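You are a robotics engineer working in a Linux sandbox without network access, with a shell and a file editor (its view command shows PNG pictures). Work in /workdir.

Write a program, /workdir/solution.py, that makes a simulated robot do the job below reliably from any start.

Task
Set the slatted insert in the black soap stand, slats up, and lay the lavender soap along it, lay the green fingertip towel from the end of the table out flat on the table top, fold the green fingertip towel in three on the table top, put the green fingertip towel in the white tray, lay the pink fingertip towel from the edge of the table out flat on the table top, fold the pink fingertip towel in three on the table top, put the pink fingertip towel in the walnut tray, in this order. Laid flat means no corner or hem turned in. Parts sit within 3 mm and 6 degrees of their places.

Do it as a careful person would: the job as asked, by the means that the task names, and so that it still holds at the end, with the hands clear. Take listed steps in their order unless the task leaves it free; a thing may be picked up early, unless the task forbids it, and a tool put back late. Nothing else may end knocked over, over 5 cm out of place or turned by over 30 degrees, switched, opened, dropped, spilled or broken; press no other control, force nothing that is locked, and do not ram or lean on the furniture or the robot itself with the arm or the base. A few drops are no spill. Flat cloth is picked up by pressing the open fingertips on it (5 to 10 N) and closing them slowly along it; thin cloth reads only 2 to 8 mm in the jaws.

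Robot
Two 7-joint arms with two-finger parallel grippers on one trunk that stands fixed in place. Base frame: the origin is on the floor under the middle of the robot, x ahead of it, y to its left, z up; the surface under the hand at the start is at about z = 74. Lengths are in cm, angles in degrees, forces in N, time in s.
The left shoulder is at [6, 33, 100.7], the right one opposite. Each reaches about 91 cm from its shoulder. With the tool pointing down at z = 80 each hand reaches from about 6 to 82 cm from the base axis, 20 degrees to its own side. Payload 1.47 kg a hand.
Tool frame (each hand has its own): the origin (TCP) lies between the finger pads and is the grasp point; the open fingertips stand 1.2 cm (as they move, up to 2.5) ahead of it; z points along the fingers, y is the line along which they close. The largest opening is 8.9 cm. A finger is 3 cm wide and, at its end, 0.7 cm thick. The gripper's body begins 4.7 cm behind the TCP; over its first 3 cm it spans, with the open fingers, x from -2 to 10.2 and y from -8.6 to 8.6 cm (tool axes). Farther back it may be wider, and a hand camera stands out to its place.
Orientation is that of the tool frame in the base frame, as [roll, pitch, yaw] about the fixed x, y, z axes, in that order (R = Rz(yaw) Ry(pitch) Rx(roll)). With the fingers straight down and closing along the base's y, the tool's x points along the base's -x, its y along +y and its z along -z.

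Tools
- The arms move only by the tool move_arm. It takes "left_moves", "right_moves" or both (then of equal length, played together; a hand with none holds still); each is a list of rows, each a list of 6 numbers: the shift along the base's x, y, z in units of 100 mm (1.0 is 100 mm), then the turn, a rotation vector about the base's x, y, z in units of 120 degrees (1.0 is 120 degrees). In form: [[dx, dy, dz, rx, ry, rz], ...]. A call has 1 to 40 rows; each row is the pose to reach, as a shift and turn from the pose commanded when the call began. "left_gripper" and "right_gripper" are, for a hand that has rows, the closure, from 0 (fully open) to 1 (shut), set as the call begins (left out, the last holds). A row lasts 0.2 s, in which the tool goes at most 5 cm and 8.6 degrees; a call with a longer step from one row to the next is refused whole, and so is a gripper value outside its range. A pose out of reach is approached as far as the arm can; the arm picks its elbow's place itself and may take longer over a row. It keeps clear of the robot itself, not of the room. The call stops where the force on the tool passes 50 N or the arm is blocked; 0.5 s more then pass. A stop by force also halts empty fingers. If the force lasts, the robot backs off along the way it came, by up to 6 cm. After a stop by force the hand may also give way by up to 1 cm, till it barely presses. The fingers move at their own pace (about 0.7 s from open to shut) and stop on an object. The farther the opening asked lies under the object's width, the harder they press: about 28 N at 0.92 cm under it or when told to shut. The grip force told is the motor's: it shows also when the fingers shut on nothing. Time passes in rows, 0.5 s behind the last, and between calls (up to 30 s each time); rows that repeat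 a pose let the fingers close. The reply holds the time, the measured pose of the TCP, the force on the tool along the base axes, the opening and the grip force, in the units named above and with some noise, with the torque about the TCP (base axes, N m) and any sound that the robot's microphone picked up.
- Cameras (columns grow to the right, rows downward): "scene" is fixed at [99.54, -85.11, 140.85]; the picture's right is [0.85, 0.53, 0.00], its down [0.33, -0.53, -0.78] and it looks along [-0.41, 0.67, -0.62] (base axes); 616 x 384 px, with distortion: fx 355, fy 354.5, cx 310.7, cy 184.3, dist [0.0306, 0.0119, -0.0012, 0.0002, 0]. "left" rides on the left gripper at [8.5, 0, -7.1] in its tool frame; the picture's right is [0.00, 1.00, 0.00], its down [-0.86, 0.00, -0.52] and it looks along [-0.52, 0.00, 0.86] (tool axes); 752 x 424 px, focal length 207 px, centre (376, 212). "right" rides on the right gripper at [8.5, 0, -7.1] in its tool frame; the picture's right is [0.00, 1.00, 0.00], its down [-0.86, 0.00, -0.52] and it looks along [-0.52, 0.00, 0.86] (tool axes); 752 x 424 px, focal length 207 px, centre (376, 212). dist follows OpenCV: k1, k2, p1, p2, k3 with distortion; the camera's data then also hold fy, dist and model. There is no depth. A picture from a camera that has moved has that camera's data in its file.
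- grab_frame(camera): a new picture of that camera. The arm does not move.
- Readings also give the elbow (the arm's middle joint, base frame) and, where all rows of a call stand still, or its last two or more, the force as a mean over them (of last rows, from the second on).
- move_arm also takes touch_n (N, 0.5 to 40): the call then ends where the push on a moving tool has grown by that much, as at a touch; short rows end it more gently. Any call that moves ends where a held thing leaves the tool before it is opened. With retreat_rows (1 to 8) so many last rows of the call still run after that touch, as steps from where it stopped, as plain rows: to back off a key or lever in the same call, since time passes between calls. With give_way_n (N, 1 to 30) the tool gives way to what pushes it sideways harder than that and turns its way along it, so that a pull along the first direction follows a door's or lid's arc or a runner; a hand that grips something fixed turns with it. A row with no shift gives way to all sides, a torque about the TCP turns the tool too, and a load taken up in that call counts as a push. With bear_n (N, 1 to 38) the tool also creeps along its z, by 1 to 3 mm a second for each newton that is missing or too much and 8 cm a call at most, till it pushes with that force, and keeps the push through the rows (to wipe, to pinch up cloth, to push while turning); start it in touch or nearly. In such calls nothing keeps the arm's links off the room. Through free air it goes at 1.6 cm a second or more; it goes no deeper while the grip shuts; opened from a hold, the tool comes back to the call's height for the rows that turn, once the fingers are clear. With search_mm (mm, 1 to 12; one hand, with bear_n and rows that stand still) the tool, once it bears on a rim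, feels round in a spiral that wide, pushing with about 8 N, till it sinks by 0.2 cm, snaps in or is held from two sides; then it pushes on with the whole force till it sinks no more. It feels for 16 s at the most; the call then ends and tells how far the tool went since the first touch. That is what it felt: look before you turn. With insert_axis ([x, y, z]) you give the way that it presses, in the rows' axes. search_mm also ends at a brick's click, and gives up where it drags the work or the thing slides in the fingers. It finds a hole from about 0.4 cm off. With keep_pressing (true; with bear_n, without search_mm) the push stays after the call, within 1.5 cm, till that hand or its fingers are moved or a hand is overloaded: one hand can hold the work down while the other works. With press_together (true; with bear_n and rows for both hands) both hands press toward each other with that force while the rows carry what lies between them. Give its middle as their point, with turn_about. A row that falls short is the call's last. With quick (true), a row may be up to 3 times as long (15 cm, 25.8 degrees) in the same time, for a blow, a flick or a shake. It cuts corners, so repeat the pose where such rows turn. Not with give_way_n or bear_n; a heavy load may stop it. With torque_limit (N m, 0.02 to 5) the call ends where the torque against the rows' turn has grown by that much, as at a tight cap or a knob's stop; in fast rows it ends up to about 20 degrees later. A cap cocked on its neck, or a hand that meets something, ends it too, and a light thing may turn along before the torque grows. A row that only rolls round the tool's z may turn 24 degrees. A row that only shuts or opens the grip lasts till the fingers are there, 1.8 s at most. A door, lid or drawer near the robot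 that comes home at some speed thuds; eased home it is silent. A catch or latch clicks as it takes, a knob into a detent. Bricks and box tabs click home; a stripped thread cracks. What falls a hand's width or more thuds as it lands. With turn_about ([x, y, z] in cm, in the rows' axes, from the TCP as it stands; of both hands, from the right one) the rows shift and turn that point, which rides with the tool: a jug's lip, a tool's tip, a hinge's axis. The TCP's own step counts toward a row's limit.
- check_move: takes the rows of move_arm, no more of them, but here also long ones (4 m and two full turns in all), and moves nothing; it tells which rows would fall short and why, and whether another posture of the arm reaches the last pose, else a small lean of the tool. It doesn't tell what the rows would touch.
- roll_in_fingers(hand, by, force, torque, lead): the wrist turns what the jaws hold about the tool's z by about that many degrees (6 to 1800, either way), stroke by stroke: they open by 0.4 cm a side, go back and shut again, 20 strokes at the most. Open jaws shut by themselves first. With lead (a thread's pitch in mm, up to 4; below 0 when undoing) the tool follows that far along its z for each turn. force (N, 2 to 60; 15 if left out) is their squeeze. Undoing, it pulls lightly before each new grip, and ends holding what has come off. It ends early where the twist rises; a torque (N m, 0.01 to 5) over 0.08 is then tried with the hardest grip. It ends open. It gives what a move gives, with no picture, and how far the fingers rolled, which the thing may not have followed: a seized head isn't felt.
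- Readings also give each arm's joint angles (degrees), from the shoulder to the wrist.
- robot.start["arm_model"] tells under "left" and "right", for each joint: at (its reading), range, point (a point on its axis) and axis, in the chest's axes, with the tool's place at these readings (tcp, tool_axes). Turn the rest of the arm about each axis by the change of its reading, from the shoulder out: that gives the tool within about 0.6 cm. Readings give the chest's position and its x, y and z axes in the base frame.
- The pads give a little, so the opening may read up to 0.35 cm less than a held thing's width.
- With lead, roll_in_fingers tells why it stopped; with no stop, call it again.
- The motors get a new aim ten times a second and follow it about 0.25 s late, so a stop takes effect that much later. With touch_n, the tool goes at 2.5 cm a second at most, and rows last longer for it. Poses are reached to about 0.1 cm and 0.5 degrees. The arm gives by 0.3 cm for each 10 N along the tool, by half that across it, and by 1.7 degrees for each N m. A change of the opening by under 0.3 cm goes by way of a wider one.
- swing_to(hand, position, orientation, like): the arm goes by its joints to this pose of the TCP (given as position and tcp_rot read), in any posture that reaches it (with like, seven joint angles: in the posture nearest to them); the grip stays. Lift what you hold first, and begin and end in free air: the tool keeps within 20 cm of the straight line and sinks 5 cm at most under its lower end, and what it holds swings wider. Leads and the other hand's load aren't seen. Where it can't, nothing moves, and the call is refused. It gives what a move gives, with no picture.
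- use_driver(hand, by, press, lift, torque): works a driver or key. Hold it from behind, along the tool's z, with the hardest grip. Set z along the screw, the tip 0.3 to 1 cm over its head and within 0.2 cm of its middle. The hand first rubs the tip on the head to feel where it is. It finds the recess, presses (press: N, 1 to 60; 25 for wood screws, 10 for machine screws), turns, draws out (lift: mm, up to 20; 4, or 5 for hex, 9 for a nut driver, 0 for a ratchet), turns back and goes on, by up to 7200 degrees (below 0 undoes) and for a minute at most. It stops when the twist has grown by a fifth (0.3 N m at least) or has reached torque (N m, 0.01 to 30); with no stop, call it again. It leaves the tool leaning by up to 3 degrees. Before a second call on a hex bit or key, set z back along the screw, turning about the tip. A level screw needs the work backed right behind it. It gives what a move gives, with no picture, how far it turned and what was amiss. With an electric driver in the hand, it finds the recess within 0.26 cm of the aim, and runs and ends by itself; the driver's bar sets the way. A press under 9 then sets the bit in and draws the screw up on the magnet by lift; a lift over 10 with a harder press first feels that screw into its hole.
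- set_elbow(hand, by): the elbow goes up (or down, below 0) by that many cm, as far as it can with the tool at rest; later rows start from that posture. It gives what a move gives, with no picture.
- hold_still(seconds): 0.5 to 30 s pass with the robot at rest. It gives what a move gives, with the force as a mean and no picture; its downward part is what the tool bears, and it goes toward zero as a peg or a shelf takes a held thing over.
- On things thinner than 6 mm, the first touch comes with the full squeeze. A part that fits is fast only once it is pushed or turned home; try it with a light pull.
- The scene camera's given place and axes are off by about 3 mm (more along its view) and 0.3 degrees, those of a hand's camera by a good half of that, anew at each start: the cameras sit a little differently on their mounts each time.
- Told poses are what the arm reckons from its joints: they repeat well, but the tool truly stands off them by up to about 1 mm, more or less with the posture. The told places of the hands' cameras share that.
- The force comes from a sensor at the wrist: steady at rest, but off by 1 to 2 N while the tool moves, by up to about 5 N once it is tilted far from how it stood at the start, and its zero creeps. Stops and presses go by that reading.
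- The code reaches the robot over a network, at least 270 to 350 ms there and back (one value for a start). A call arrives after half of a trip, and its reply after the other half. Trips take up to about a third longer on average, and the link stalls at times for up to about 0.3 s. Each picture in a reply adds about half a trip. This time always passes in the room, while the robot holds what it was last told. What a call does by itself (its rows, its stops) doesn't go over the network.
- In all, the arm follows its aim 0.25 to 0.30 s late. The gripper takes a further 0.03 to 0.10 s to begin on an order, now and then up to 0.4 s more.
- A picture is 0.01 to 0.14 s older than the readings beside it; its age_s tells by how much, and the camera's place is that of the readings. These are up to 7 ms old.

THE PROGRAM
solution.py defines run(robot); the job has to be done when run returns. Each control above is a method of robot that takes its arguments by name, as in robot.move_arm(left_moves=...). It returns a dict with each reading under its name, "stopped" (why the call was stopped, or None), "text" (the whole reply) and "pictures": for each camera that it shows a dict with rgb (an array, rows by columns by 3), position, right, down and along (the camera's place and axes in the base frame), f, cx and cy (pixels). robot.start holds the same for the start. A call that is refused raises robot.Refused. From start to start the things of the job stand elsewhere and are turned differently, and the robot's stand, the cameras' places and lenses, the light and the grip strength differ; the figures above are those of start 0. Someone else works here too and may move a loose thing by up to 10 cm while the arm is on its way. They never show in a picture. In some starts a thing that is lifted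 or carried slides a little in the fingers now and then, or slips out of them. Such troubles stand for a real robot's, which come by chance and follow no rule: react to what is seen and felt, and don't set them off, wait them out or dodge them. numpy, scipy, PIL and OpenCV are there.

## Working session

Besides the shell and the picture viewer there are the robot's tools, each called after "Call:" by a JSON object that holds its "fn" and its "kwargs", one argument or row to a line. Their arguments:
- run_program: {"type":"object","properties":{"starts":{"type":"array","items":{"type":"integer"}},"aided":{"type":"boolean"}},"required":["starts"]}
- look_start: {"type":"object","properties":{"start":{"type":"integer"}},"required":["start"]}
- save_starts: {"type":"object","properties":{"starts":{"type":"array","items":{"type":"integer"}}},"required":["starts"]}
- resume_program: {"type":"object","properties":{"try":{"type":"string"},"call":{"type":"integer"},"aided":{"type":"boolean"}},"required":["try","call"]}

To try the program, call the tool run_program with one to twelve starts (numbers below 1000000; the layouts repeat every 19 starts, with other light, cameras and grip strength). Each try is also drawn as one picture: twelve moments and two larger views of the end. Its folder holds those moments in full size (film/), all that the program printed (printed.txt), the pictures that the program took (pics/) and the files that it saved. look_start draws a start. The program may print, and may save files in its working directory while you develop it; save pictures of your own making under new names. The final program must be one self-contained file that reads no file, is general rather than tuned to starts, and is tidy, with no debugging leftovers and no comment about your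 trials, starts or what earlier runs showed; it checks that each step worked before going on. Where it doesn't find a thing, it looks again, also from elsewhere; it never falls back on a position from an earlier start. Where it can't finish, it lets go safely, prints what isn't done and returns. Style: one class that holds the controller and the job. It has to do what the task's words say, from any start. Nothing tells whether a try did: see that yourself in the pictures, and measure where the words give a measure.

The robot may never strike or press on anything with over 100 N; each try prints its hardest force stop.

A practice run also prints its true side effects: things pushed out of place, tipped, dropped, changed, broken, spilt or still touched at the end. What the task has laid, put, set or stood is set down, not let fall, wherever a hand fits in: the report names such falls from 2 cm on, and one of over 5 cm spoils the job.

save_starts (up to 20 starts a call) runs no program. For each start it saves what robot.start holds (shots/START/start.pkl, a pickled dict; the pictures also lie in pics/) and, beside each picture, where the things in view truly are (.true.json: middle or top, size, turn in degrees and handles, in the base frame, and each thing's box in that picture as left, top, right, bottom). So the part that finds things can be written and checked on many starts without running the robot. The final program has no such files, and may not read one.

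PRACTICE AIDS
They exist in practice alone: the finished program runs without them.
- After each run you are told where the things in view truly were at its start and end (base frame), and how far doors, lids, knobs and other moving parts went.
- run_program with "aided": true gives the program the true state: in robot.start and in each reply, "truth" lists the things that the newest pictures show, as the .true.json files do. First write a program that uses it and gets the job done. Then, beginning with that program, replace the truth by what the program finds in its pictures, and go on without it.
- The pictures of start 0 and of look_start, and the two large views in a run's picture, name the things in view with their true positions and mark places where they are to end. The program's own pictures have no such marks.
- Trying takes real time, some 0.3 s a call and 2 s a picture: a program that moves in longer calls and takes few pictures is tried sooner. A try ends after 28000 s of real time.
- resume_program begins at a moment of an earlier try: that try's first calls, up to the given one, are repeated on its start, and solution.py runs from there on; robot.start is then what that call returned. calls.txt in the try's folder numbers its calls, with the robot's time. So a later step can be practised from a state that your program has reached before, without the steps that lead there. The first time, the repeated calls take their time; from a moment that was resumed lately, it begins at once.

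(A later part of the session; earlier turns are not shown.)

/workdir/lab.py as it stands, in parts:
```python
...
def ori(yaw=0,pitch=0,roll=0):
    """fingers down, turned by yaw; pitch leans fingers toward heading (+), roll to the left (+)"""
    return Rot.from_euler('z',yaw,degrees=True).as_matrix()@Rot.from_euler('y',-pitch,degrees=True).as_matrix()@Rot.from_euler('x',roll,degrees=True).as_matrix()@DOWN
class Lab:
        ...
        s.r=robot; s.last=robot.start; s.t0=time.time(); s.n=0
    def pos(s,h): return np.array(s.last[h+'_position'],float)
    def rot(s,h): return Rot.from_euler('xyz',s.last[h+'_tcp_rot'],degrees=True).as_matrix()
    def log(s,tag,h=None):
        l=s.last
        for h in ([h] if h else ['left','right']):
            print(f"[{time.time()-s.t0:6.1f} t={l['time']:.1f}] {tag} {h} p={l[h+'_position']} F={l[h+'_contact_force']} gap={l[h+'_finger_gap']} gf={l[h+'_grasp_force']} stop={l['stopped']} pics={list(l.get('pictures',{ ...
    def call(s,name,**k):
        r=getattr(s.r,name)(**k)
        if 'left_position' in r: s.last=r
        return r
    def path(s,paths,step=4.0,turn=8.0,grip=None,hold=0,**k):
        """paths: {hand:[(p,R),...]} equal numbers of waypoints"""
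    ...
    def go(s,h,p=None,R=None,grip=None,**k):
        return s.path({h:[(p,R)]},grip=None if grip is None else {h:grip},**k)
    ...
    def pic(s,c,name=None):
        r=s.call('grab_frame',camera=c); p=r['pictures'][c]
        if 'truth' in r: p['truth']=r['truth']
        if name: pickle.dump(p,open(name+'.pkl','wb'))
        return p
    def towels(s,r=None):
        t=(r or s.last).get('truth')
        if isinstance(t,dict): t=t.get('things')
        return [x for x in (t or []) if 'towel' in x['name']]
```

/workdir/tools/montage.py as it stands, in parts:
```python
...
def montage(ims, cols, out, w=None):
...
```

View /workdir/view/a.png

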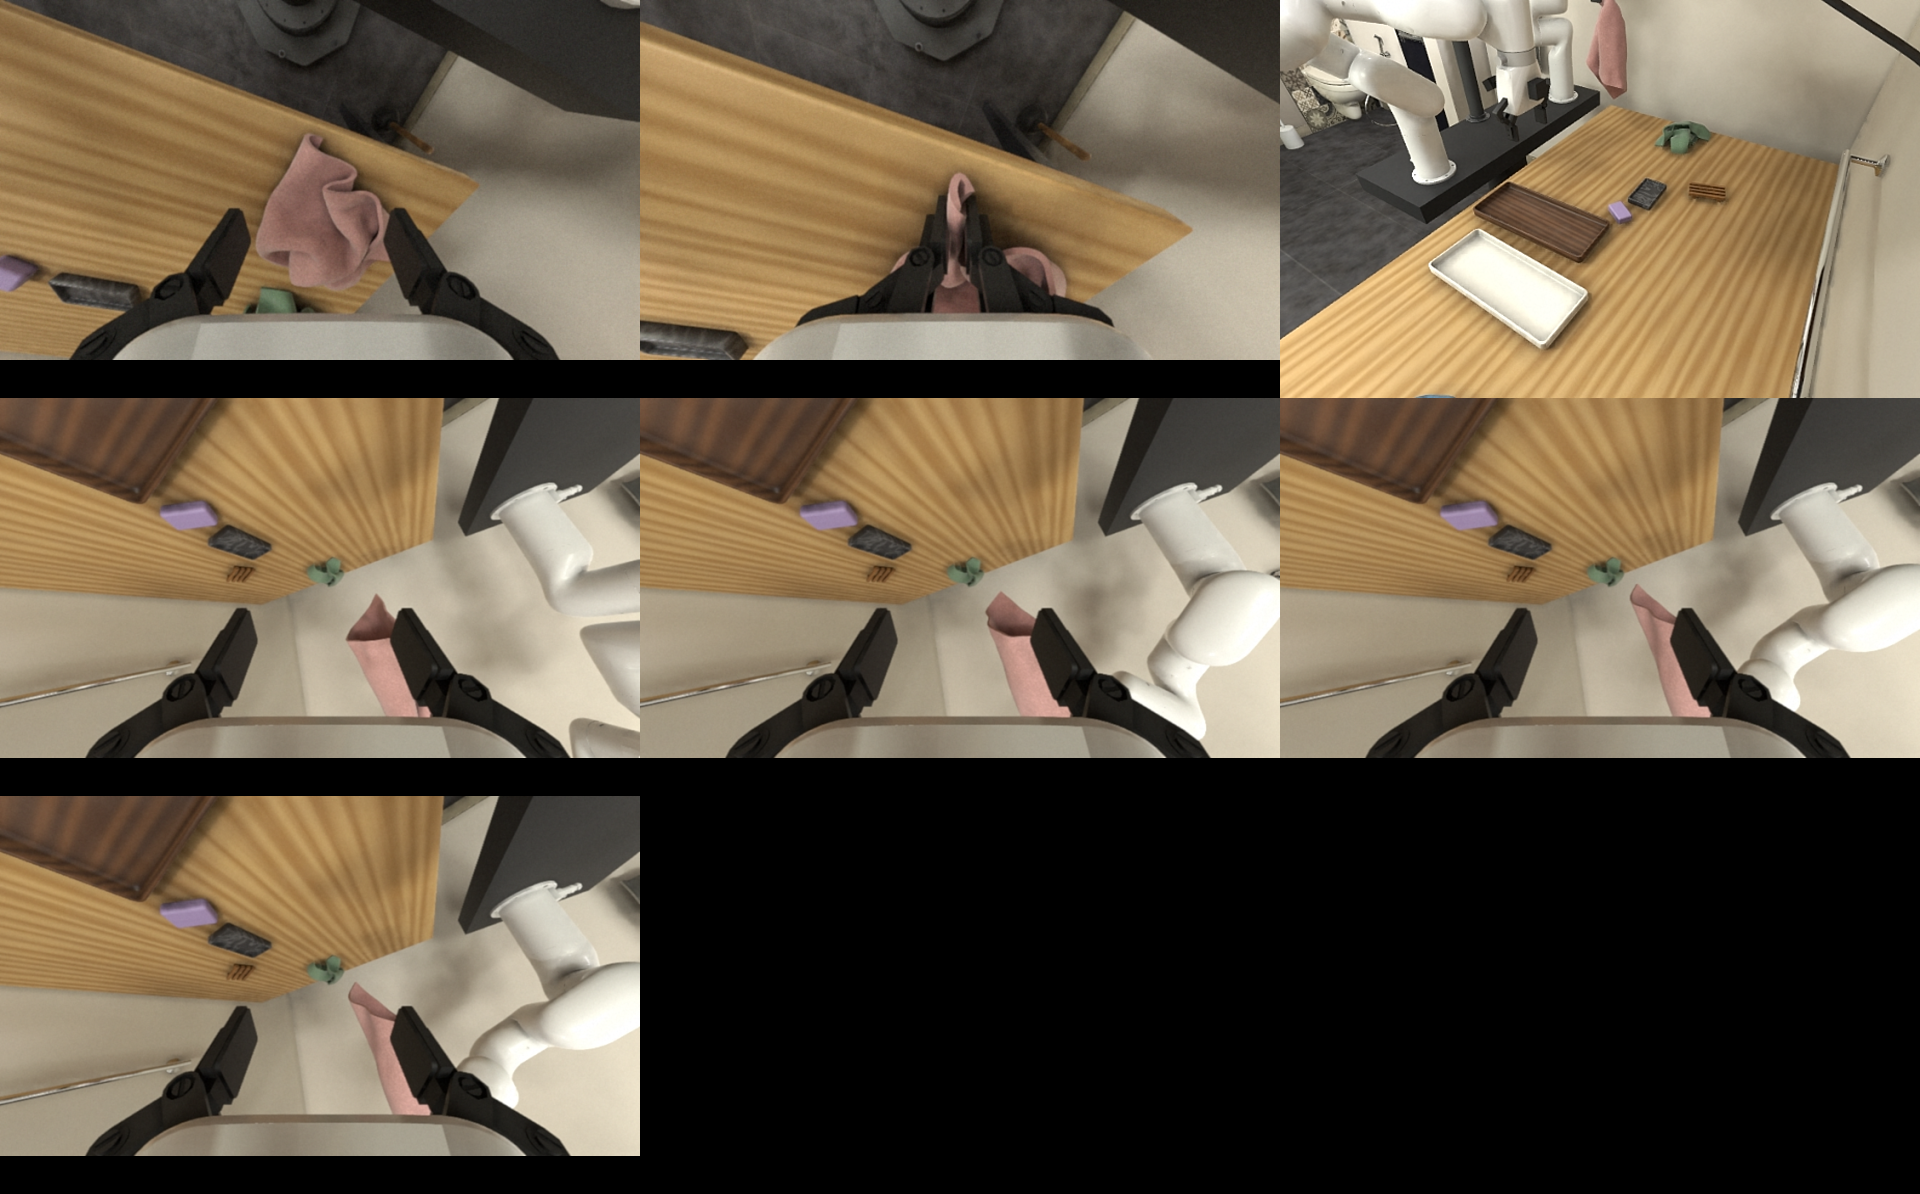

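```bash
cd /workdir; cat >> lab.py <<'E'
    def truth(s,name):
        for t in s.r.start['truth']:
            if t['name']==name: return t
    def pinch(s,spec,gap=4.0,press=6,hover=80.5,z0=77.5):
        """spec: {hand:(x,y,yaw)}"""
        g={h:1-gap/8.88 for h in spec}
        s.path({h:[([x,y,max(hover,min(s.pos(h)[2],88))],ori(a)),([x,y,z0],ori(a))] for h,(x,y,a) in spec.items()},grip=g,step=4.8)
        z=[[0]*6]
        s.call('move_arm',**{h+'_moves':z*3 for h in spec},bear_n=press); s.log('bear')
        s.call('move_arm',**{h+'_moves':z*3 for h in spec},**{h+'_gripper':1 for h in spec},bear_n=press); s.log('shut')
    def survey(s,h,xy,z=100,name=None):
        s.go(h,[xy[0]-1,xy[1],z],ori(0,-15),step=4.8)
        p=s.pic(h,name); return p
def show(L,r=None):
    for t in L.towels(r): print('   ',t['centre'],t['own_corners'],t['lies_open'],t['top_z'])
def wrap(a,p=180): return (a+p/2)%p-p/2
E
cat > exp/e3.py <<'E'
def run(robot):
    L=Lab(robot)
    T=L.truth('table top')['top']; o=np.array([T[0]-70,T[1]+30.5,0])
    g=max(L.towels(),key=lambda t:t['centre'][0])
    C=np.array([45,-5,0])+o
    def near(p): return min(L.towels(),key=lambda t:np.linalg.norm(np.array(t['centre'][:2])-p[:2]))
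    L.path({'right':[([42,-35+o[1],100],ori(0))],'left':[([g['centre'][0],g['centre'][1],95],ori(0))]},step=4.8)
    v=int(abs(L.truth('lavender soap')['yaw']))%3
    pt=[np.array(g['centre']),np.array(g['own_corners'][1])+[0,2,0],np.array(g['own_corners'][3])+[-2,-1,0]][v]
    print('variant',v)
    L.pinch({'left':(pt[0],pt[1],0)},gap=5,hover=86,z0=[83,80,80][v])
    L.path({'left':[([pt[0],pt[1],114],None),(C+[0,12,114],None)]},step=4.8); L.log('up','left')
    L.pic('scene'); show(L)
    L.path({'left':[(C+[0,12,102],None),(C+[0,-15,79],None)]},step=3)
    L.go('left',C+[0,-15,84],grip=0.3,hold=2)
    L.survey('left',C,name='lay1'); show(L)
    t=near(C); oc=np.array(t['own_corners']); c=oc[np.argmax(oc[:,1])]; d=np.array(t['centre'])[:2]-c[:2]; d/=np.linalg.norm(d)
    p=c[:2]+2.5*d
    L.pinch({'left':(p[0],p[1],wrap(np.degrees(np.arctan2(d[1],d[0]))-90))},gap=4)
    L.pic('left')
    L.path({'left':[([p[0],p[1]-5,100],None),(C+[0,16,119],None)]},step=4.8); L.log('up','left')
    L.pic('scene'); show(L)
    L.path({'left':[(C+[0,16,113],None),(C+[0,-18,79],None)]},step=3)
    L.go('left',C+[0,-18,84],grip=0.3,hold=2)
    L.survey('left',C,name='lay2'); show(L)
E
cat lab.py exp/e3.py > solution.py
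```

```text
(no output)
```

Call:
{"fn": "run_program", "kwargs": {
  "starts": [0,1,3,4],
  "aided": true
}}

```text
start 0: the program ran to its end; ended at 48 s after 20 calls; force stops 0; side effects: none; picture: runs/005_start0/film.png
truly, at the start (base frame, cm): slatted insert middle [81.0, 1.1, 74.8], turned 19.0 degrees; lavender soap middle [64.5, -19.9, 75.1], turned -33.0 degrees; fingertip towel middle [63.7, 25.4, 76.5], its own corners [[68.5, 24.6, 74.3], [63.5, 16.5, 74.3], [56.8, 17.4, 74.3], [71.7, 29.7, 74.3]], 23% lying open; table top top [70.0, -30.5, 74.0], turned -90.0 degrees; tray white top [54.7, -52.9, 74.6], turned -2.0 degrees; fingertip towel middle [40.0, 23.2, 76.0], its own corners [[43.3, 30.8, 74.3], [49.0, 22.9, 74.3], [28.0, 18.2, 74.3], [41.1, 28.5, 76.7]], 34% lying open; tray walnut top [48.0, -33.2, 74.6], turned 2.0 degrees; walnut tray middle [48.0, -33.2, 75.3], turned 2.0 degrees; soap stand middle [67.0, -8.5, 74.9], turned -90.0 degrees; white tray middle [54.7, -52.9, 75.3], turned -2.0 degrees
truly, at the end (base frame, cm): slatted insert middle [81.0, 1.1, 74.8], turned 19.0 degrees; lavender soap middle [64.5, -19.9, 75.1], turned -33.0 degrees; fingertip towel middle [46.4, -7.3, 75.0], its own corners [[49.9, -25.4, 76.3], [51.6, 2.0, 75.5], [47.6, 3.8, 74.3], [54.0, -2.5, 76.8]], 46% lying open; table top top [70.0, -30.5, 74.0], turned -90.0 degrees; tray white top [54.7, -52.9, 74.6], turned -2.0 degrees; fingertip towel middle [40.0, 23.2, 76.0], its own corners [[43.3, 30.8, 74.3], [49.0, 22.9, 74.3], [28.0, 18.2, 74.3], [41.1, 28.5, 76.7]], 34% lying open; tray walnut top [48.0, -33.2, 74.6], turned 2.0 degrees; walnut tray middle [48.0, -33.2, 75.3], turned 2.0 degrees; white tray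 middle [54.7, -52.9, 75.3], turned -2.0 degrees; soap stand middle [67.0, -8.5, 74.9], turned -90.0 degrees
variant 0
[   9.1 t=5.9] bear left p=[63.65, 25.49, 82.14] F=[-0.1, -0.2, 0.1] gap=5.0 gf=0.1 stop=None pics=[]
[   9.1 t=5.9] bear right p=[41.99, -35.08, 100.0] F=[-0.1, -0.2, -0.2] gap=8.88 gf=0.1 stop=None pics=[]
[  31.0 t=11.1] shut left p=[63.77, 25.44, 79.06] F=[-0.4, -0.2, 4.9] gap=0.28 gf=27.9 stop=None pics=[]
[  31.0 t=11.1] shut right p=[41.98, -35.08, 100.0] F=[0.2, 0.4, 0.1] gap=8.88 gf=0.1 stop=None pics=[]
[  45.8 t=14.8] up left p=[44.87, 7.0, 113.68] F=[-0.4, -0.2, -0.7] gap=0.28 gf=27.8 stop=None pics=[]
    [41.3, 5.2, 96.8] [[41.9, 4.4, 82.3], [39.0, 3.0, 82.3], [37.8, -3.8, 104.2], [49.7, 6.8, 100.0]] 0.15 112.4
    [40.0, 23.2, 76.0] [[43.3, 30.8, 74.3], [49.0, 22.9, 74.3], [28.0, 18.2, 74.3], [41.1, 28.5, 76.7]] 0.34 80.0
    [43.0, -6.6, 75.0] [[49.5, 7.7, 74.3], [42.5, 6.8, 74.3], [48.3, -16.9, 74.3], [51.8, -11.1, 74.3]] 0.48 77.0
    [40.0, 23.2, 76.0] [[43.3, 30.8, 74.3], [49.0, 22.9, 74.3], [28.0, 18.2, 74.3], [41.1, 28.5, 76.7]] 0.34 80.0
[  87.9 t=28.2] bear left p=[48.49, 5.4, 76.79] F=[-1.1, 0.6, 2.9] gap=4.05 gf=0.5 stop=None pics=[]
[  87.9 t=28.2] bear right p=[41.97, -35.06, 100.0] F=[0.4, -0.2, -0.5] gap=8.88 gf=0.0 stop=None pics=[]
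[ 116.0 t=34.4] shut left p=[48.55, 5.27, 76.83] F=[-1.2, -1.1, 6.1] gap=0.41 gf=10.1 stop=None pics=[]
[ 116.0 t=34.4] shut right p=[41.97, -35.06, 100.0] F=[0.2, -0.3, -0.1] gap=8.88 gf=0.1 stop=None pics=[]
[ 131.3 t=37.9] up left p=[44.87, 11.18, 118.67] F=[-0.6, 0.2, 0.0] gap=0.36 gf=9.2 stop=None pics=[]
    [45.8, 10.1, 97.5] [[46.2, 12.2, 115.5], [44.8, 16.6, 88.7], [47.4, 2.6, 79.4], [40.1, 15.9, 95.6]] 0.16 116.8
    [40.0, 23.2, 76.0] [[43.3, 30.8, 74.3], [49.0, 22.9, 74.3], [28.0, 18.2, 74.3], [41.1, 28.5, 76.7]] 0.34 80.0
    [46.4, -7.3, 75.0] [[49.9, -25.4, 76.3], [51.6, 2.0, 75.5], [47.6, 3.8, 74.3], [54.0, -2.5, 76.8]] 0.46 77.1
    [40.0, 23.2, 76.0] [[43.3, 30.8, 74.3], [49.0, 22.9, 74.3], [28.0, 18.2, 74.3], [41.1, 28.5, 76.7]] 0.34 80.0

start 1: the program ran to its end; ended at 45 s after 20 calls; force stops 0; side effects: none; picture: runs/005_start1/film.png
truly, at the start (base frame, cm): slatted insert middle [58.0, -18.4, 74.8], turned 95.0 degrees; lavender soap middle [72.3, 10.1, 75.1], turned 106.0 degrees; fingertip towel middle [63.7, 25.3, 76.5], its own corners [[68.6, 24.5, 74.3], [63.5, 16.4, 74.3], [56.8, 17.4, 74.3], [71.7, 29.6, 74.3]], 23% lying open; table top top [70.0, -30.5, 74.0], turned -90.0 degrees; tray white top [51.9, -54.0, 74.6], turned 0.0 degrees; fingertip towel middle [40.0, 23.2, 76.0], its own corners [[43.3, 30.8, 74.3], [49.0, 22.9, 74.3], [28.0, 18.2, 74.3], [41.1, 28.4, 76.7]], 34% lying open; tray walnut top [49.9, -34.3, 74.6], turned -5.0 degrees; walnut tray middle [49.9, -34.3, 75.3], turned -5.0 degrees; soap stand middle [67.0, -8.5, 74.9], turned -90.0 degrees; white tray middle [51.9, -54.0, 75.3], turned 0.0 degrees
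truly, at the end (base frame, cm): slatted insert middle [58.0, -18.4, 74.8], turned 95.0 degrees; lavender soap middle [72.3, 10.1, 75.1], turned 106.0 degrees; fingertip towel middle [45.3, -15.6, 75.4], its own corners [[54.6, -16.5, 77.7], [41.7, -4.2, 74.3], [48.1, -2.7, 74.3], [41.7, -18.8, 77.4]], 37% lying open; table top top [70.0, -30.5, 74.0], turned -90.0 degrees; tray white top [51.9, -54.0, 74.6], turned 0.0 degrees; fingertip towel middle [40.0, 23.2, 76.0], its own corners [[43.3, 30.8, 74.3], [49.0, 22.9, 74.3], [28.0, 18.2, 74.3], [41.1, 28.4, 76.7]], 34% lying open; tray walnut top [49.9, -34.3, 74.6], turned -5.0 degrees; walnut tray middle [49.9, -34.3, 75.3], turned -5.0 degrees; white tray middle [51.9, -54.0, 75.3], turned 0.0 degrees; soap stand middle [67.0, -8.5, 74.9], turned -90.0 degrees
variant 1
[   9.9 t=4.9] bear left p=[63.56, 18.38, 79.3] F=[-0.1, 0.0, 0.4] gap=4.99 gf=0.0 stop=None pics=[]
[   9.9 t=4.9] bear right p=[41.99, -34.96, 99.98] F=[-0.3, -0.3, 0.1] gap=8.89 gf=0.2 stop=None pics=[]
[  25.3 t=8.8] shut left p=[63.59, 18.38, 77.74] F=[-0.6, -0.5, 5.6] gap=0.44 gf=17.6 stop=None pics=[]
[  25.3 t=8.8] shut right p=[41.98, -34.97, 99.98] F=[0.0, -0.2, -0.3] gap=8.89 gf=0.0 stop=None pics=[]
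[  42.1 t=13.2] up left p=[44.99, 7.05, 113.7] F=[0.0, 0.0, -0.3] gap=0.44 gf=16.9 stop=None pics=[]
    [47.7, 6.7, 96.1] [[48.5, 1.2, 86.8], [45.3, 4.3, 107.7], [42.1, 9.9, 91.7], [46.8, 9.1, 78.0]] 0.15 112.1
    [40.0, 23.2, 76.0] [[43.3, 30.8, 74.3], [49.0, 22.9, 74.3], [28.0, 18.2, 74.3], [41.1, 28.4, 76.7]] 0.34 80.0
    [47.2, -6.0, 75.4] [[52.1, 1.3, 74.4], [45.1, -20.3, 74.5], [39.2, -3.8, 74.3], [42.8, 3.8, 74.2]] 0.46 78.1
    [40.0, 23.2, 76.0] [[43.3, 30.8, 74.3], [49.0, 22.9, 74.3], [28.0, 18.2, 74.3], [41.1, 28.4, 76.7]] 0.34 80.0
[  93.8 t=28.1] bear left p=[43.88, 1.56, 77.53] F=[-0.1, 0.5, 4.6] gap=4.0 gf=0.0 stop=None pics=[]
[  93.8 t=28.1] bear right p=[41.99, -34.96, 99.98] F=[-0.3, -0.4, 0.2] gap=8.89 gf=0.0 stop=None pics=[]
[ 104.8 t=30.4] shut left p=[43.9, 1.51, 77.63] F=[0.8, 0.4, 5.8] gap=0.81 gf=23.2 stop=None pics=[]
[ 104.8 t=30.4] shut right p=[41.99, -34.96, 99.98] F=[0.0, -0.4, 0.2] gap=8.89 gf=0.2 stop=None pics=[]
[ 124.0 t=34.7] up left p=[45.0, 11.05, 118.68] F=[0.1, 0.2, -0.4] gap=0.75 gf=21.5 stop=None pics=[]
    [45.2, 11.3, 106.5] [[51.6, 12.6, 105.8], [42.0, 7.8, 90.3], [48.7, 14.1, 94.3], [41.1, 12.8, 112.1]] 0.15 118.2
    [40.0, 23.2, 76.0] [[43.3, 30.8, 74.3], [49.0, 22.9, 74.3], [28.0, 18.2, 74.3], [41.1, 28.4, 76.7]] 0.34 80.0
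    [45.3, -15.6, 75.4] [[54.6, -16.5, 77.7], [41.7, -4.2, 74.3], [48.1, -2.7, 74.3], [41.7, -18.8, 77.4]] 0.37 78.8
    [40.0, 23.2, 76.0] [[43.3, 30.8, 74.3], [49.0, 22.9, 74.3], [28.0, 18.2, 74.3], [41.1, 28.4, 76.7]] 0.34 80.0

start 3: the program ran to its end; ended at 49 s after 20 calls; force stops 0; side effects: none; picture: runs/005_start3/film.png
truly, at the start (base frame, cm): slatted insert middle [79.4, 11.5, 74.8], turned 10.0 degrees; lavender soap middle [70.8, -9.5, 75.1], turned 151.0 degrees; fingertip towel middle [58.7, 30.4, 76.5], its own corners [[63.5, 29.6, 74.3], [58.5, 21.5, 74.3], [51.8, 22.4, 74.3], [66.7, 34.7, 74.3]], 23% lying open; table top top [65.0, -25.5, 74.0], turned -90.0 degrees; tray white top [49.1, -48.5, 74.6], turned -5.0 degrees; fingertip towel middle [35.0, 28.2, 76.0], its own corners [[38.3, 35.8, 74.3], [44.0, 27.9, 74.3], [23.0, 23.2, 74.3], [36.1, 33.5, 76.7]], 34% lying open; tray walnut top [44.9, -28.6, 74.6], turned 1.0 degrees; soap stand middle [62.0, -3.5, 74.9], turned -90.0 degrees; walnut tray middle [44.9, -28.6, 75.3], turned 1.0 degrees
truly, at the end (base frame, cm): slatted insert middle [79.4, 11.5, 74.8], turned 10.0 degrees; lavender soap middle [70.8, -9.5, 75.1], turned 151.0 degrees; fingertip towel middle [40.3, -4.8, 75.1], its own corners [[38.9, -20.4, 78.3], [43.3, -5.9, 74.3], [44.5, 14.4, 74.6], [30.0, 0.6, 75.0]], 55% lying open; table top top [65.0, -25.5, 74.0], turned -90.0 degrees; tray white top [49.1, -48.5, 74.6], turned -5.0 degrees; fingertip towel middle [35.0, 28.2, 76.0], its own corners [[38.3, 35.8, 74.3], [44.0, 27.9, 74.3], [23.0, 23.2, 74.3], [36.1, 33.5, 76.7]], 34% lying open; tray walnut top [44.9, -28.6, 74.6], turned 1.0 degrees; walnut tray middle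 [44.9, -28.6, 75.3], turned 1.0 degrees; white tray middle [49.1, -48.5, 75.3], turned -5.0 degrees; soap stand middle [62.0, -3.5, 74.9], turned -90.0 degrees
variant 1
[  11.9 t=6.2] bear left p=[58.47, 23.35, 79.27] F=[0.0, -0.1, 0.5] gap=5.0 gf=0.0 stop=None pics=[]
[  11.9 t=6.2] bear right p=[42.0, -29.99, 100.07] F=[-0.5, -0.4, 0.0] gap=8.88 gf=0.0 stop=None pics=[]
[  28.9 t=10.5] shut left p=[58.53, 23.35, 77.85] F=[0.2, -1.1, 5.1] gap=0.44 gf=28.1 stop=None pics=[]
[  28.9 t=10.5] shut right p=[41.99, -30.0, 100.08] F=[-0.1, -0.1, 0.1] gap=8.88 gf=0.0 stop=None pics=[]
[  44.2 t=14.8] up left p=[39.95, 12.14, 113.74] F=[0.1, 0.0, -0.5] gap=0.44 gf=27.3 stop=None pics=[]
    [43.1, 12.1, 96.4] [[44.9, 9.0, 86.9], [40.3, 9.6, 107.7], [36.7, 16.2, 92.0], [42.6, 13.4, 78.4]] 0.15 112.2
    [35.0, 28.2, 76.0] [[38.3, 35.8, 74.3], [44.0, 27.9, 74.3], [23.0, 23.2, 74.3], [36.1, 33.5, 76.7]] 0.34 80.0
    [42.7, -0.8, 75.5] [[49.8, 8.6, 74.3], [40.3, -16.0, 74.4], [35.2, 2.8, 76.2], [40.9, 7.6, 74.3]] 0.43 77.8
    [35.0, 28.2, 76.0] [[38.3, 35.8, 74.3], [44.0, 27.9, 74.3], [23.0, 23.2, 74.3], [36.1, 33.5, 76.7]] 0.34 80.0
[  91.5 t=29.0] bear left p=[48.33, 6.61, 77.32] F=[0.0, 0.1, 3.4] gap=3.96 gf=0.1 stop=None pics=[]
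[  91.5 t=29.0] bear right p=[41.96, -30.03, 100.06] F=[0.2, -0.5, -0.6] gap=8.88 gf=0.0 stop=None pics=[]
[ 120.9 t=35.3] shut left p=[48.28, 6.49, 77.28] F=[-0.7, -1.0, 6.0] gap=0.64 gf=15.2 stop=None pics=[]
[ 120.9 t=35.3] shut right p=[41.95, -30.04, 100.07] F=[0.2, -0.4, -0.3] gap=8.88 gf=0.1 stop=None pics=[]
[ 140.7 t=39.0] up left p=[39.92, 16.05, 118.77] F=[-0.1, -0.5, -0.3] gap=0.44 gf=27.7 stop=None pics=[]
    [39.0, 17.5, 100.4] [[41.3, 16.6, 114.8], [47.2, 14.5, 92.2], [41.4, 21.3, 82.3], [39.3, 25.4, 97.6]] 0.12 117.2
    [35.0, 28.2, 76.0] [[38.3, 35.8, 74.3], [44.0, 27.9, 74.3], [23.0, 23.2, 74.3], [36.1, 33.5, 76.7]] 0.34 80.0
    [40.3, -4.8, 75.1] [[38.9, -20.4, 78.3], [43.3, -5.9, 74.3], [44.5, 14.4, 74.6], [30.0, 0.6, 75.0]] 0.55 78.3
    [35.0, 28.2, 76.0] [[38.3, 35.8, 74.3], [44.0, 27.9, 74.3], [23.0, 23.2, 74.3], [36.1, 33.5, 76.7]] 0.34 80.0

start 4: the program ran to its end; ended at 43 s after 20 calls; force stops 0; side effects: none; picture: runs/005_start4/film.png
truly, at the start (base frame, cm): slatted insert middle [50.8, 7.8, 74.8], turned 95.0 degrees; lavender soap middle [73.0, -6.9, 75.1], turned 41.0 degrees; fingertip towel middle [58.7, 30.4, 76.5], its own corners [[63.5, 29.6, 74.3], [58.5, 21.5, 74.3], [51.8, 22.4, 74.3], [66.7, 34.7, 74.3]], 23% lying open; table top top [65.0, -25.5, 74.0], turned -90.0 degrees; tray white top [44.0, -47.4, 74.6], turned 5.0 degrees; fingertip towel middle [35.0, 28.2, 76.0], its own corners [[38.3, 35.8, 74.3], [44.0, 27.9, 74.3], [23.0, 23.2, 74.3], [36.1, 33.5, 76.7]], 34% lying open; tray walnut top [42.4, -28.3, 74.6], turned 3.0 degrees; walnut tray middle [42.4, -28.3, 75.3], turned 3.0 degrees; soap stand middle [62.0, -3.5, 74.9], turned -90.0 degrees; white tray middle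 [44.0, -47.4, 75.3], turned 5.0 degrees
truly, at the end (base frame, cm): slatted insert middle [50.8, 7.8, 74.8], turned 95.0 degrees; lavender soap middle [73.0, -6.9, 75.1], turned 41.0 degrees; fingertip towel middle [58.7, 30.4, 76.5], its own corners [[63.5, 29.6, 74.3], [58.5, 21.5, 74.3], [51.8, 22.4, 74.3], [66.8, 34.7, 74.3]], 23% lying open; table top top [65.0, -25.5, 74.0], turned -90.0 degrees; tray white top [44.0, -47.4, 74.6], turned 5.0 degrees; fingertip towel middle [39.9, -7.3, 75.1], its own corners [[39.3, -15.3, 76.2], [46.6, 5.9, 76.6], [30.7, 8.7, 74.6], [44.2, -9.1, 75.9]], 53% lying open; tray walnut top [42.4, -28.3, 74.6], turned 3.0 degrees; walnut tray middle [42.4, -28.3, 75.3], turned 3.0 degrees; white tray middle [44.0, -47.4, 75.3], turned 5.0 degrees; soap stand middle [62.0, -3.5, 74.9], turned -90.0 degrees
variant 2
[   9.7 t=5.8] bear left p=[64.69, 33.67, 79.23] F=[-0.1, -0.1, 0.2] gap=4.99 gf=0.0 stop=None pics=[]
[   9.7 t=5.8] bear right p=[42.04, -29.94, 100.02] F=[0.1, -0.1, 0.0] gap=8.87 gf=0.0 stop=None pics=[]
[  15.4 t=7.6] shut left p=[64.73, 33.65, 78.72] F=[0.0, 0.0, 0.4] gap=0.0 gf=20.3 stop=None pics=[]
[  15.4 t=7.6] shut right p=[42.04, -29.94, 100.02] F=[0.1, 0.1, 0.1] gap=8.87 gf=0.2 stop=None pics=[]
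[  20.9 t=12.2] up left p=[40.02, 12.07, 113.93] F=[0.4, 0.0, 0.0] gap=0.0 gf=20.6 stop=None pics=[]
    [58.7, 30.4, 76.5] [[63.5, 29.6, 74.3], [58.5, 21.5, 74.3], [51.8, 22.4, 74.3], [66.8, 34.7, 74.3]] 0.23 81.0
    [35.0, 28.2, 76.0] [[38.3, 35.8, 74.3], [44.0, 27.9, 74.3], [23.0, 23.2, 74.3], [36.1, 33.5, 76.7]] 0.34 80.0
    [58.7, 30.4, 76.5] [[63.5, 29.6, 74.3], [58.5, 21.5, 74.3], [51.8, 22.4, 74.3], [66.8, 34.7, 74.3]] 0.23 81.0
    [35.0, 28.2, 76.0] [[38.3, 35.8, 74.3], [44.0, 27.9, 74.3], [23.0, 23.2, 74.3], [36.1, 33.5, 76.7]] 0.34 80.0
[  43.9 t=26.5] bear left p=[37.26, 33.52, 77.81] F=[0.2, -0.2, 6.5] gap=4.03 gf=1.2 stop=None pics=[]
[  43.9 t=26.5] bear right p=[41.99, -29.91, 100.07] F=[0.1, 0.1, 0.1] gap=8.87 gf=0.1 stop=None pics=[]
[  59.0 t=28.8] shut left p=[37.2, 33.47, 77.91] F=[-0.3, -0.4, 6.1] gap=0.78 gf=24.9 stop=None pics=[]
[  59.0 t=28.8] shut right p=[41.99, -29.92, 100.07] F=[0.1, 0.1, 0.1] gap=8.87 gf=0.0 stop=None pics=[]
[  86.6 t=32.9] up left p=[40.09, 16.21, 118.67] F=[0.2, 0.1, -0.4] gap=0.71 gf=23.2 stop=None pics=[]
    [58.7, 30.4, 76.5] [[63.5, 29.6, 74.3], [58.5, 21.5, 74.3], [51.8, 22.4, 74.3], [66.8, 34.7, 74.3]] 0.23 81.0
    [39.6, 16.0, 103.7] [[40.1, 17.1, 114.1], [44.4, 18.4, 90.0], [32.5, 19.0, 88.0], [43.5, 20.0, 107.4]] 0.11 118.5
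    [58.7, 30.4, 76.5] [[63.5, 29.6, 74.3], [58.5, 21.5, 74.3], [51.8, 22.4, 74.3], [66.8, 34.7, 74.3]] 0.23 81.0
    [39.9, -7.3, 75.1] [[39.3, -15.3, 76.2], [46.6, 5.9, 76.6], [30.7, 8.7, 74.6], [44.2, -9.1, 75.9]] 0.53 79.2
```

```bash
cd /workdir; cat > tools/ortho.py <<'E'
import numpy as np, cv2, json, pickle
def load(path):
    if path.endswith('.pkl'): return pickle.load(open(path,'rb'))
    p=json.load(open(path.replace('.png','.json'))); p['rgb']=cv2.imread(path)[:,:,::-1].copy(); return p
def project(p,P):
    P=np.asarray(P,float)-np.array(p['position']); z=P@np.array(p['along'])
    x=P@np.array(p['right'])/z; y=P@np.array(p['down'])/z
    if 'dist' in p:
        k1,k2,p1,p2,k3=p['dist']; r=x*x+y*y; g=1+k1*r+k2*r*r+k3*r**3
        x,y=x*g+2*p1*x*y+p2*(r+2*x*x),y*g+p1*(r+2*y*y)+2*p2*x*y
    return np.stack([p['cx']+p['f']*x,p['cy']+p.get('fy',p['f'])*y],-1),z
def ortho(p,c,half=25,res=0.1,z=74.4):
    """up = +x, left = +y"""
    n=int(2*half/res); u=(np.arange(n)+.5)*res-half
    X,Y=np.meshgrid(c[0]-u,c[1]-u,indexing='ij')
    uv,d=project(p,np.stack([X,Y,np.full_like(X,z)],-1)); uv[d<=0]=-10
    return cv2.remap(p['rgb'],(uv[...,0]-.5).astype('f4'),(uv[...,1]-.5).astype('f4'),cv2.INTER_CUBIC)[:,:,::-1].copy()
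def mark(im,c,pts,half=25,res=0.1,col=(0,0,255)):
    for k,q in enumerate(pts):
        xy=(int((c[1]-q[1]+half)/res),int((c[0]-q[0]+half)/res)); cv2.circle(im,xy,3,col,-1); cv2.putText(im,str(k),(xy[0]+4,xy[1]),0,.5,col,1)
E
cat > tools/v1.py <<'E'
import sys; sys.path.insert(0,'tools')
from ortho import *; from montage import montage
ims=[]
for f in sys.argv[2:]:
    p=load(f); ts=[t for t in p['truth'] if 'towel' in t['name']]
    cam=np.array(p['position'])
    t=min(ts,key=lambda t:abs(t['centre'][1]-cam[1])); c=t['centre']
    im=ortho(p,c,23); mark(im,c,t['own_corners'],23); cv2.putText(im,f[5:]+' '+str(t['lies_open']),(3,14),0,.5,(255,255,255),1); ims.append(im)
montage(ims,int(sys.argv[1]),'view/a.png')
E
python3 tools/v1.py 4 runs/005_start*/lay1.pkl runs/005_start*/lay2.pkl
```

```text
(no output)
```

View /workdir/view/a.png

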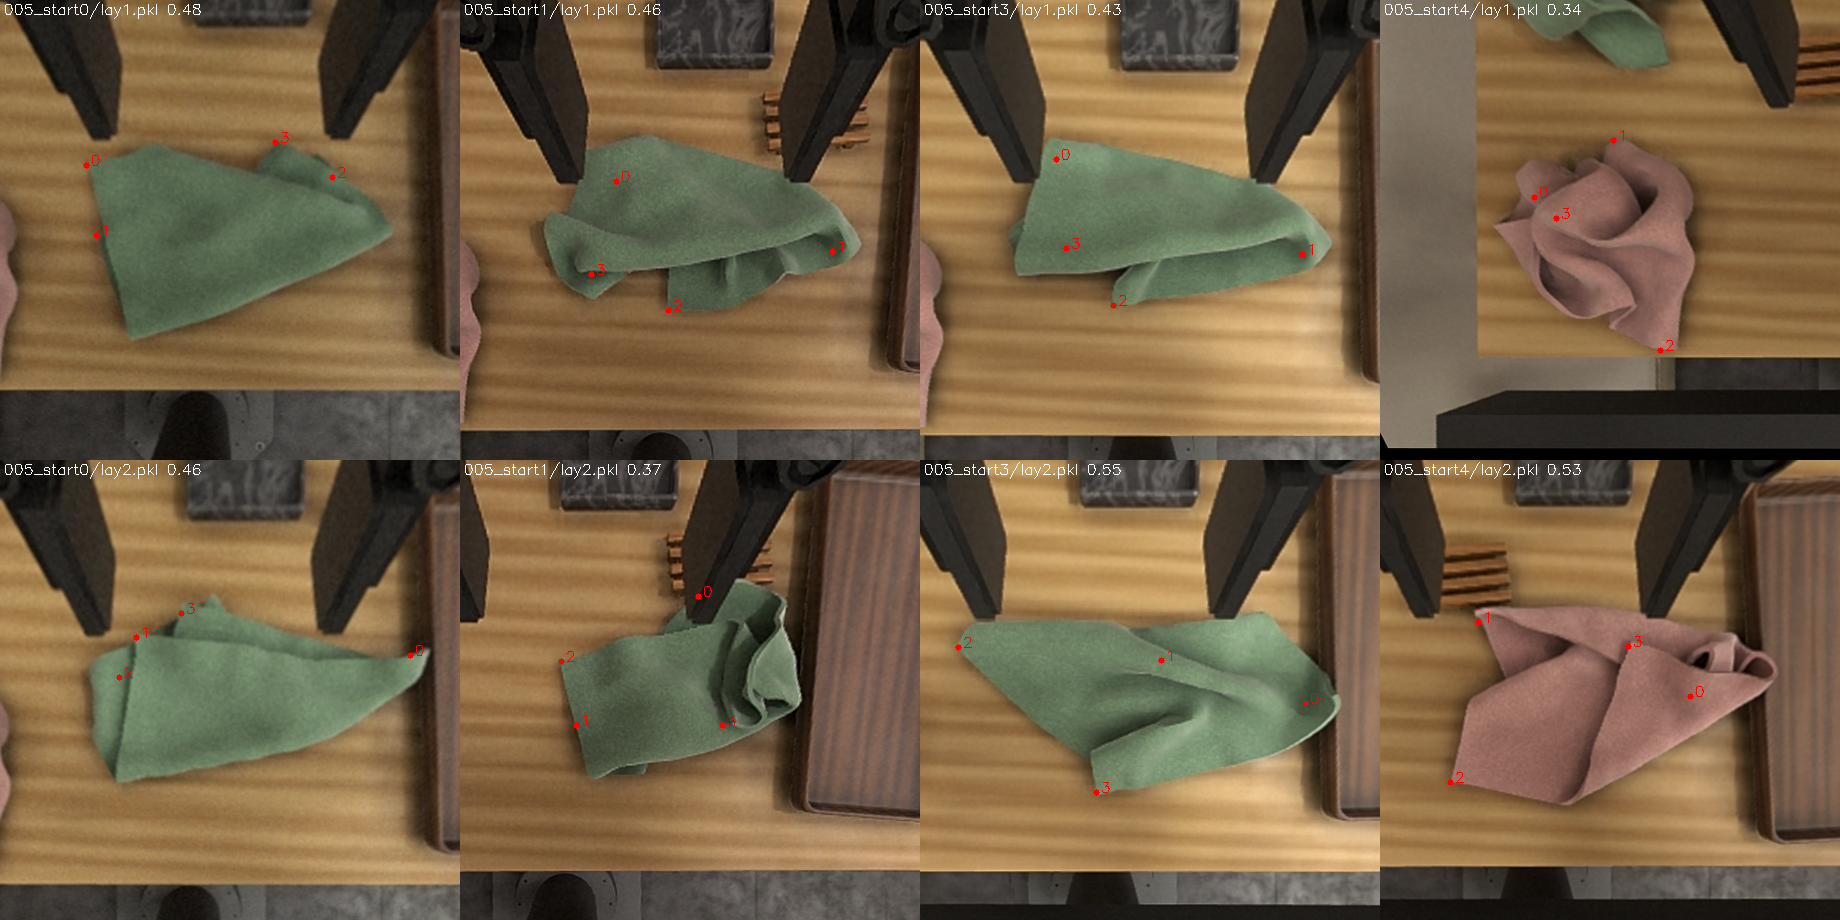

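```bash
cd /workdir; cat > tools/colors.py <<'E'
import sys; sys.path.insert(0,'tools')
from ortho import *
import collections
S=collections.defaultdict(list)
def lc(a):
    l=np.log(a.astype(float)+4); return np.stack([l[...,0]-l[...,1],l[...,2]-l[...,1],l[...,1]],-1)
for s in range(19):
    d=pickle.load(open(f'shots/{s}/start.pkl','rb'))
    for c in ['left','right','scene']:
        p=d['pictures'][c]; T=json.load(open(f'shots/{s}/pics/000_{c}.true.json'))['things']
        tt=[t for t in T if t['name']=='table top']
        if not tt: continue
        o=np.array([tt[0]['top'][0]-70,tt[0]['top'][1]+30.5,0])
        def samp(cen,hx,hy,z,yaw=0):
            a=np.radians(yaw); u=np.random.uniform(-1,1,(300,2))*[hx,hy]
            P=np.c_[cen[0]+u[:,0]*np.cos(a)-u[:,1]*np.sin(a),cen[1]+u[:,0]*np.sin(a)+u[:,1]*np.cos(a),np.full(300,z)]
            uv,dd=project(p,P); H,W=p['rgb'].shape[:2]
            ok=(uv[:,0]>0)&(uv[:,0]<W-1)&(uv[:,1]>0)&(uv[:,1]<(240 if c!='scene' else H-1))&(dd>0)
            if ok.sum()<150: return None
            return lc(p['rgb'][uv[ok,1].astype(int),uv[ok,0].astype(int)])
        w=samp(np.array([40,-5,0])+o,10,15,74)
        if w is None: continue
        w0=np.median(w,0); S['wood abs'].append(w0); S['wood spread'].append(w.std(0))
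        for t in T:
            if 'centre' not in t: continue
            n=t['name']
            if 'towel' in n: n='green' if t['centre'][0]>52 else 'pink'; v=samp(t['centre'],3,3,77)
            elif 'size' in t: v=samp(t['centre'],t['size'][0]*.3,t['size'][1]*.3,74.6 if 'tray' in n or 'stand' in n else t['foot_top_z'][1],t['yaw'])
            else: v=samp(t['centre'],3,3,77)
            if v is not None and not (c=='scene'): S[n].append(np.median(v,0)-w0)
np.set_printoptions(precision=2,suppress=True)
for k,v in S.items():
    v=np.array(v); print(k,len(v),'med',np.median(v,0),'min',v.min(0),'max',v.max(0))
E
python3 tools/colors.py
```

```text
wood abs 51 med [ 0.24 -0.42  4.94] min [ 0.15 -0.52  4.52] max [ 0.3  -0.29  5.26]
wood spread 51 med [0.02 0.04 0.1 ] min [0.02 0.02 0.08] max [0.05 0.1  0.39]
pink 31 med [ 0.09  0.31 -0.3 ] min [ 0.05  0.2  -0.47] max [ 0.12  0.37 -0.07]
walnut tray 24 med [ 0.01  0.24 -0.36] min [-0.04  0.15 -0.62] max [ 0.06  0.31 -0.22]
white tray 12 med [-0.22  0.38  0.53] min [-0.28  0.29  0.37] max [-0.17  0.43  0.68]
slatted insert 17 med [ 0.17 -0.12 -0.54] min [ 0.12 -0.22 -0.94] max [ 0.22  0.   -0.37]
green 19 med [-0.38  0.15 -0.22] min [-0.4   0.04 -0.38] max [-0.34  0.23 -0.13]
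soap stand 10 med [-0.17  0.33 -0.65] min [-0.2   0.27 -0.71] max [-0.15  0.41 -0.6 ]
lavender soap 10 med [-0.08  0.63  0.05] min [-0.09  0.52 -0.06] max [-0.05  0.67  0.14]
```

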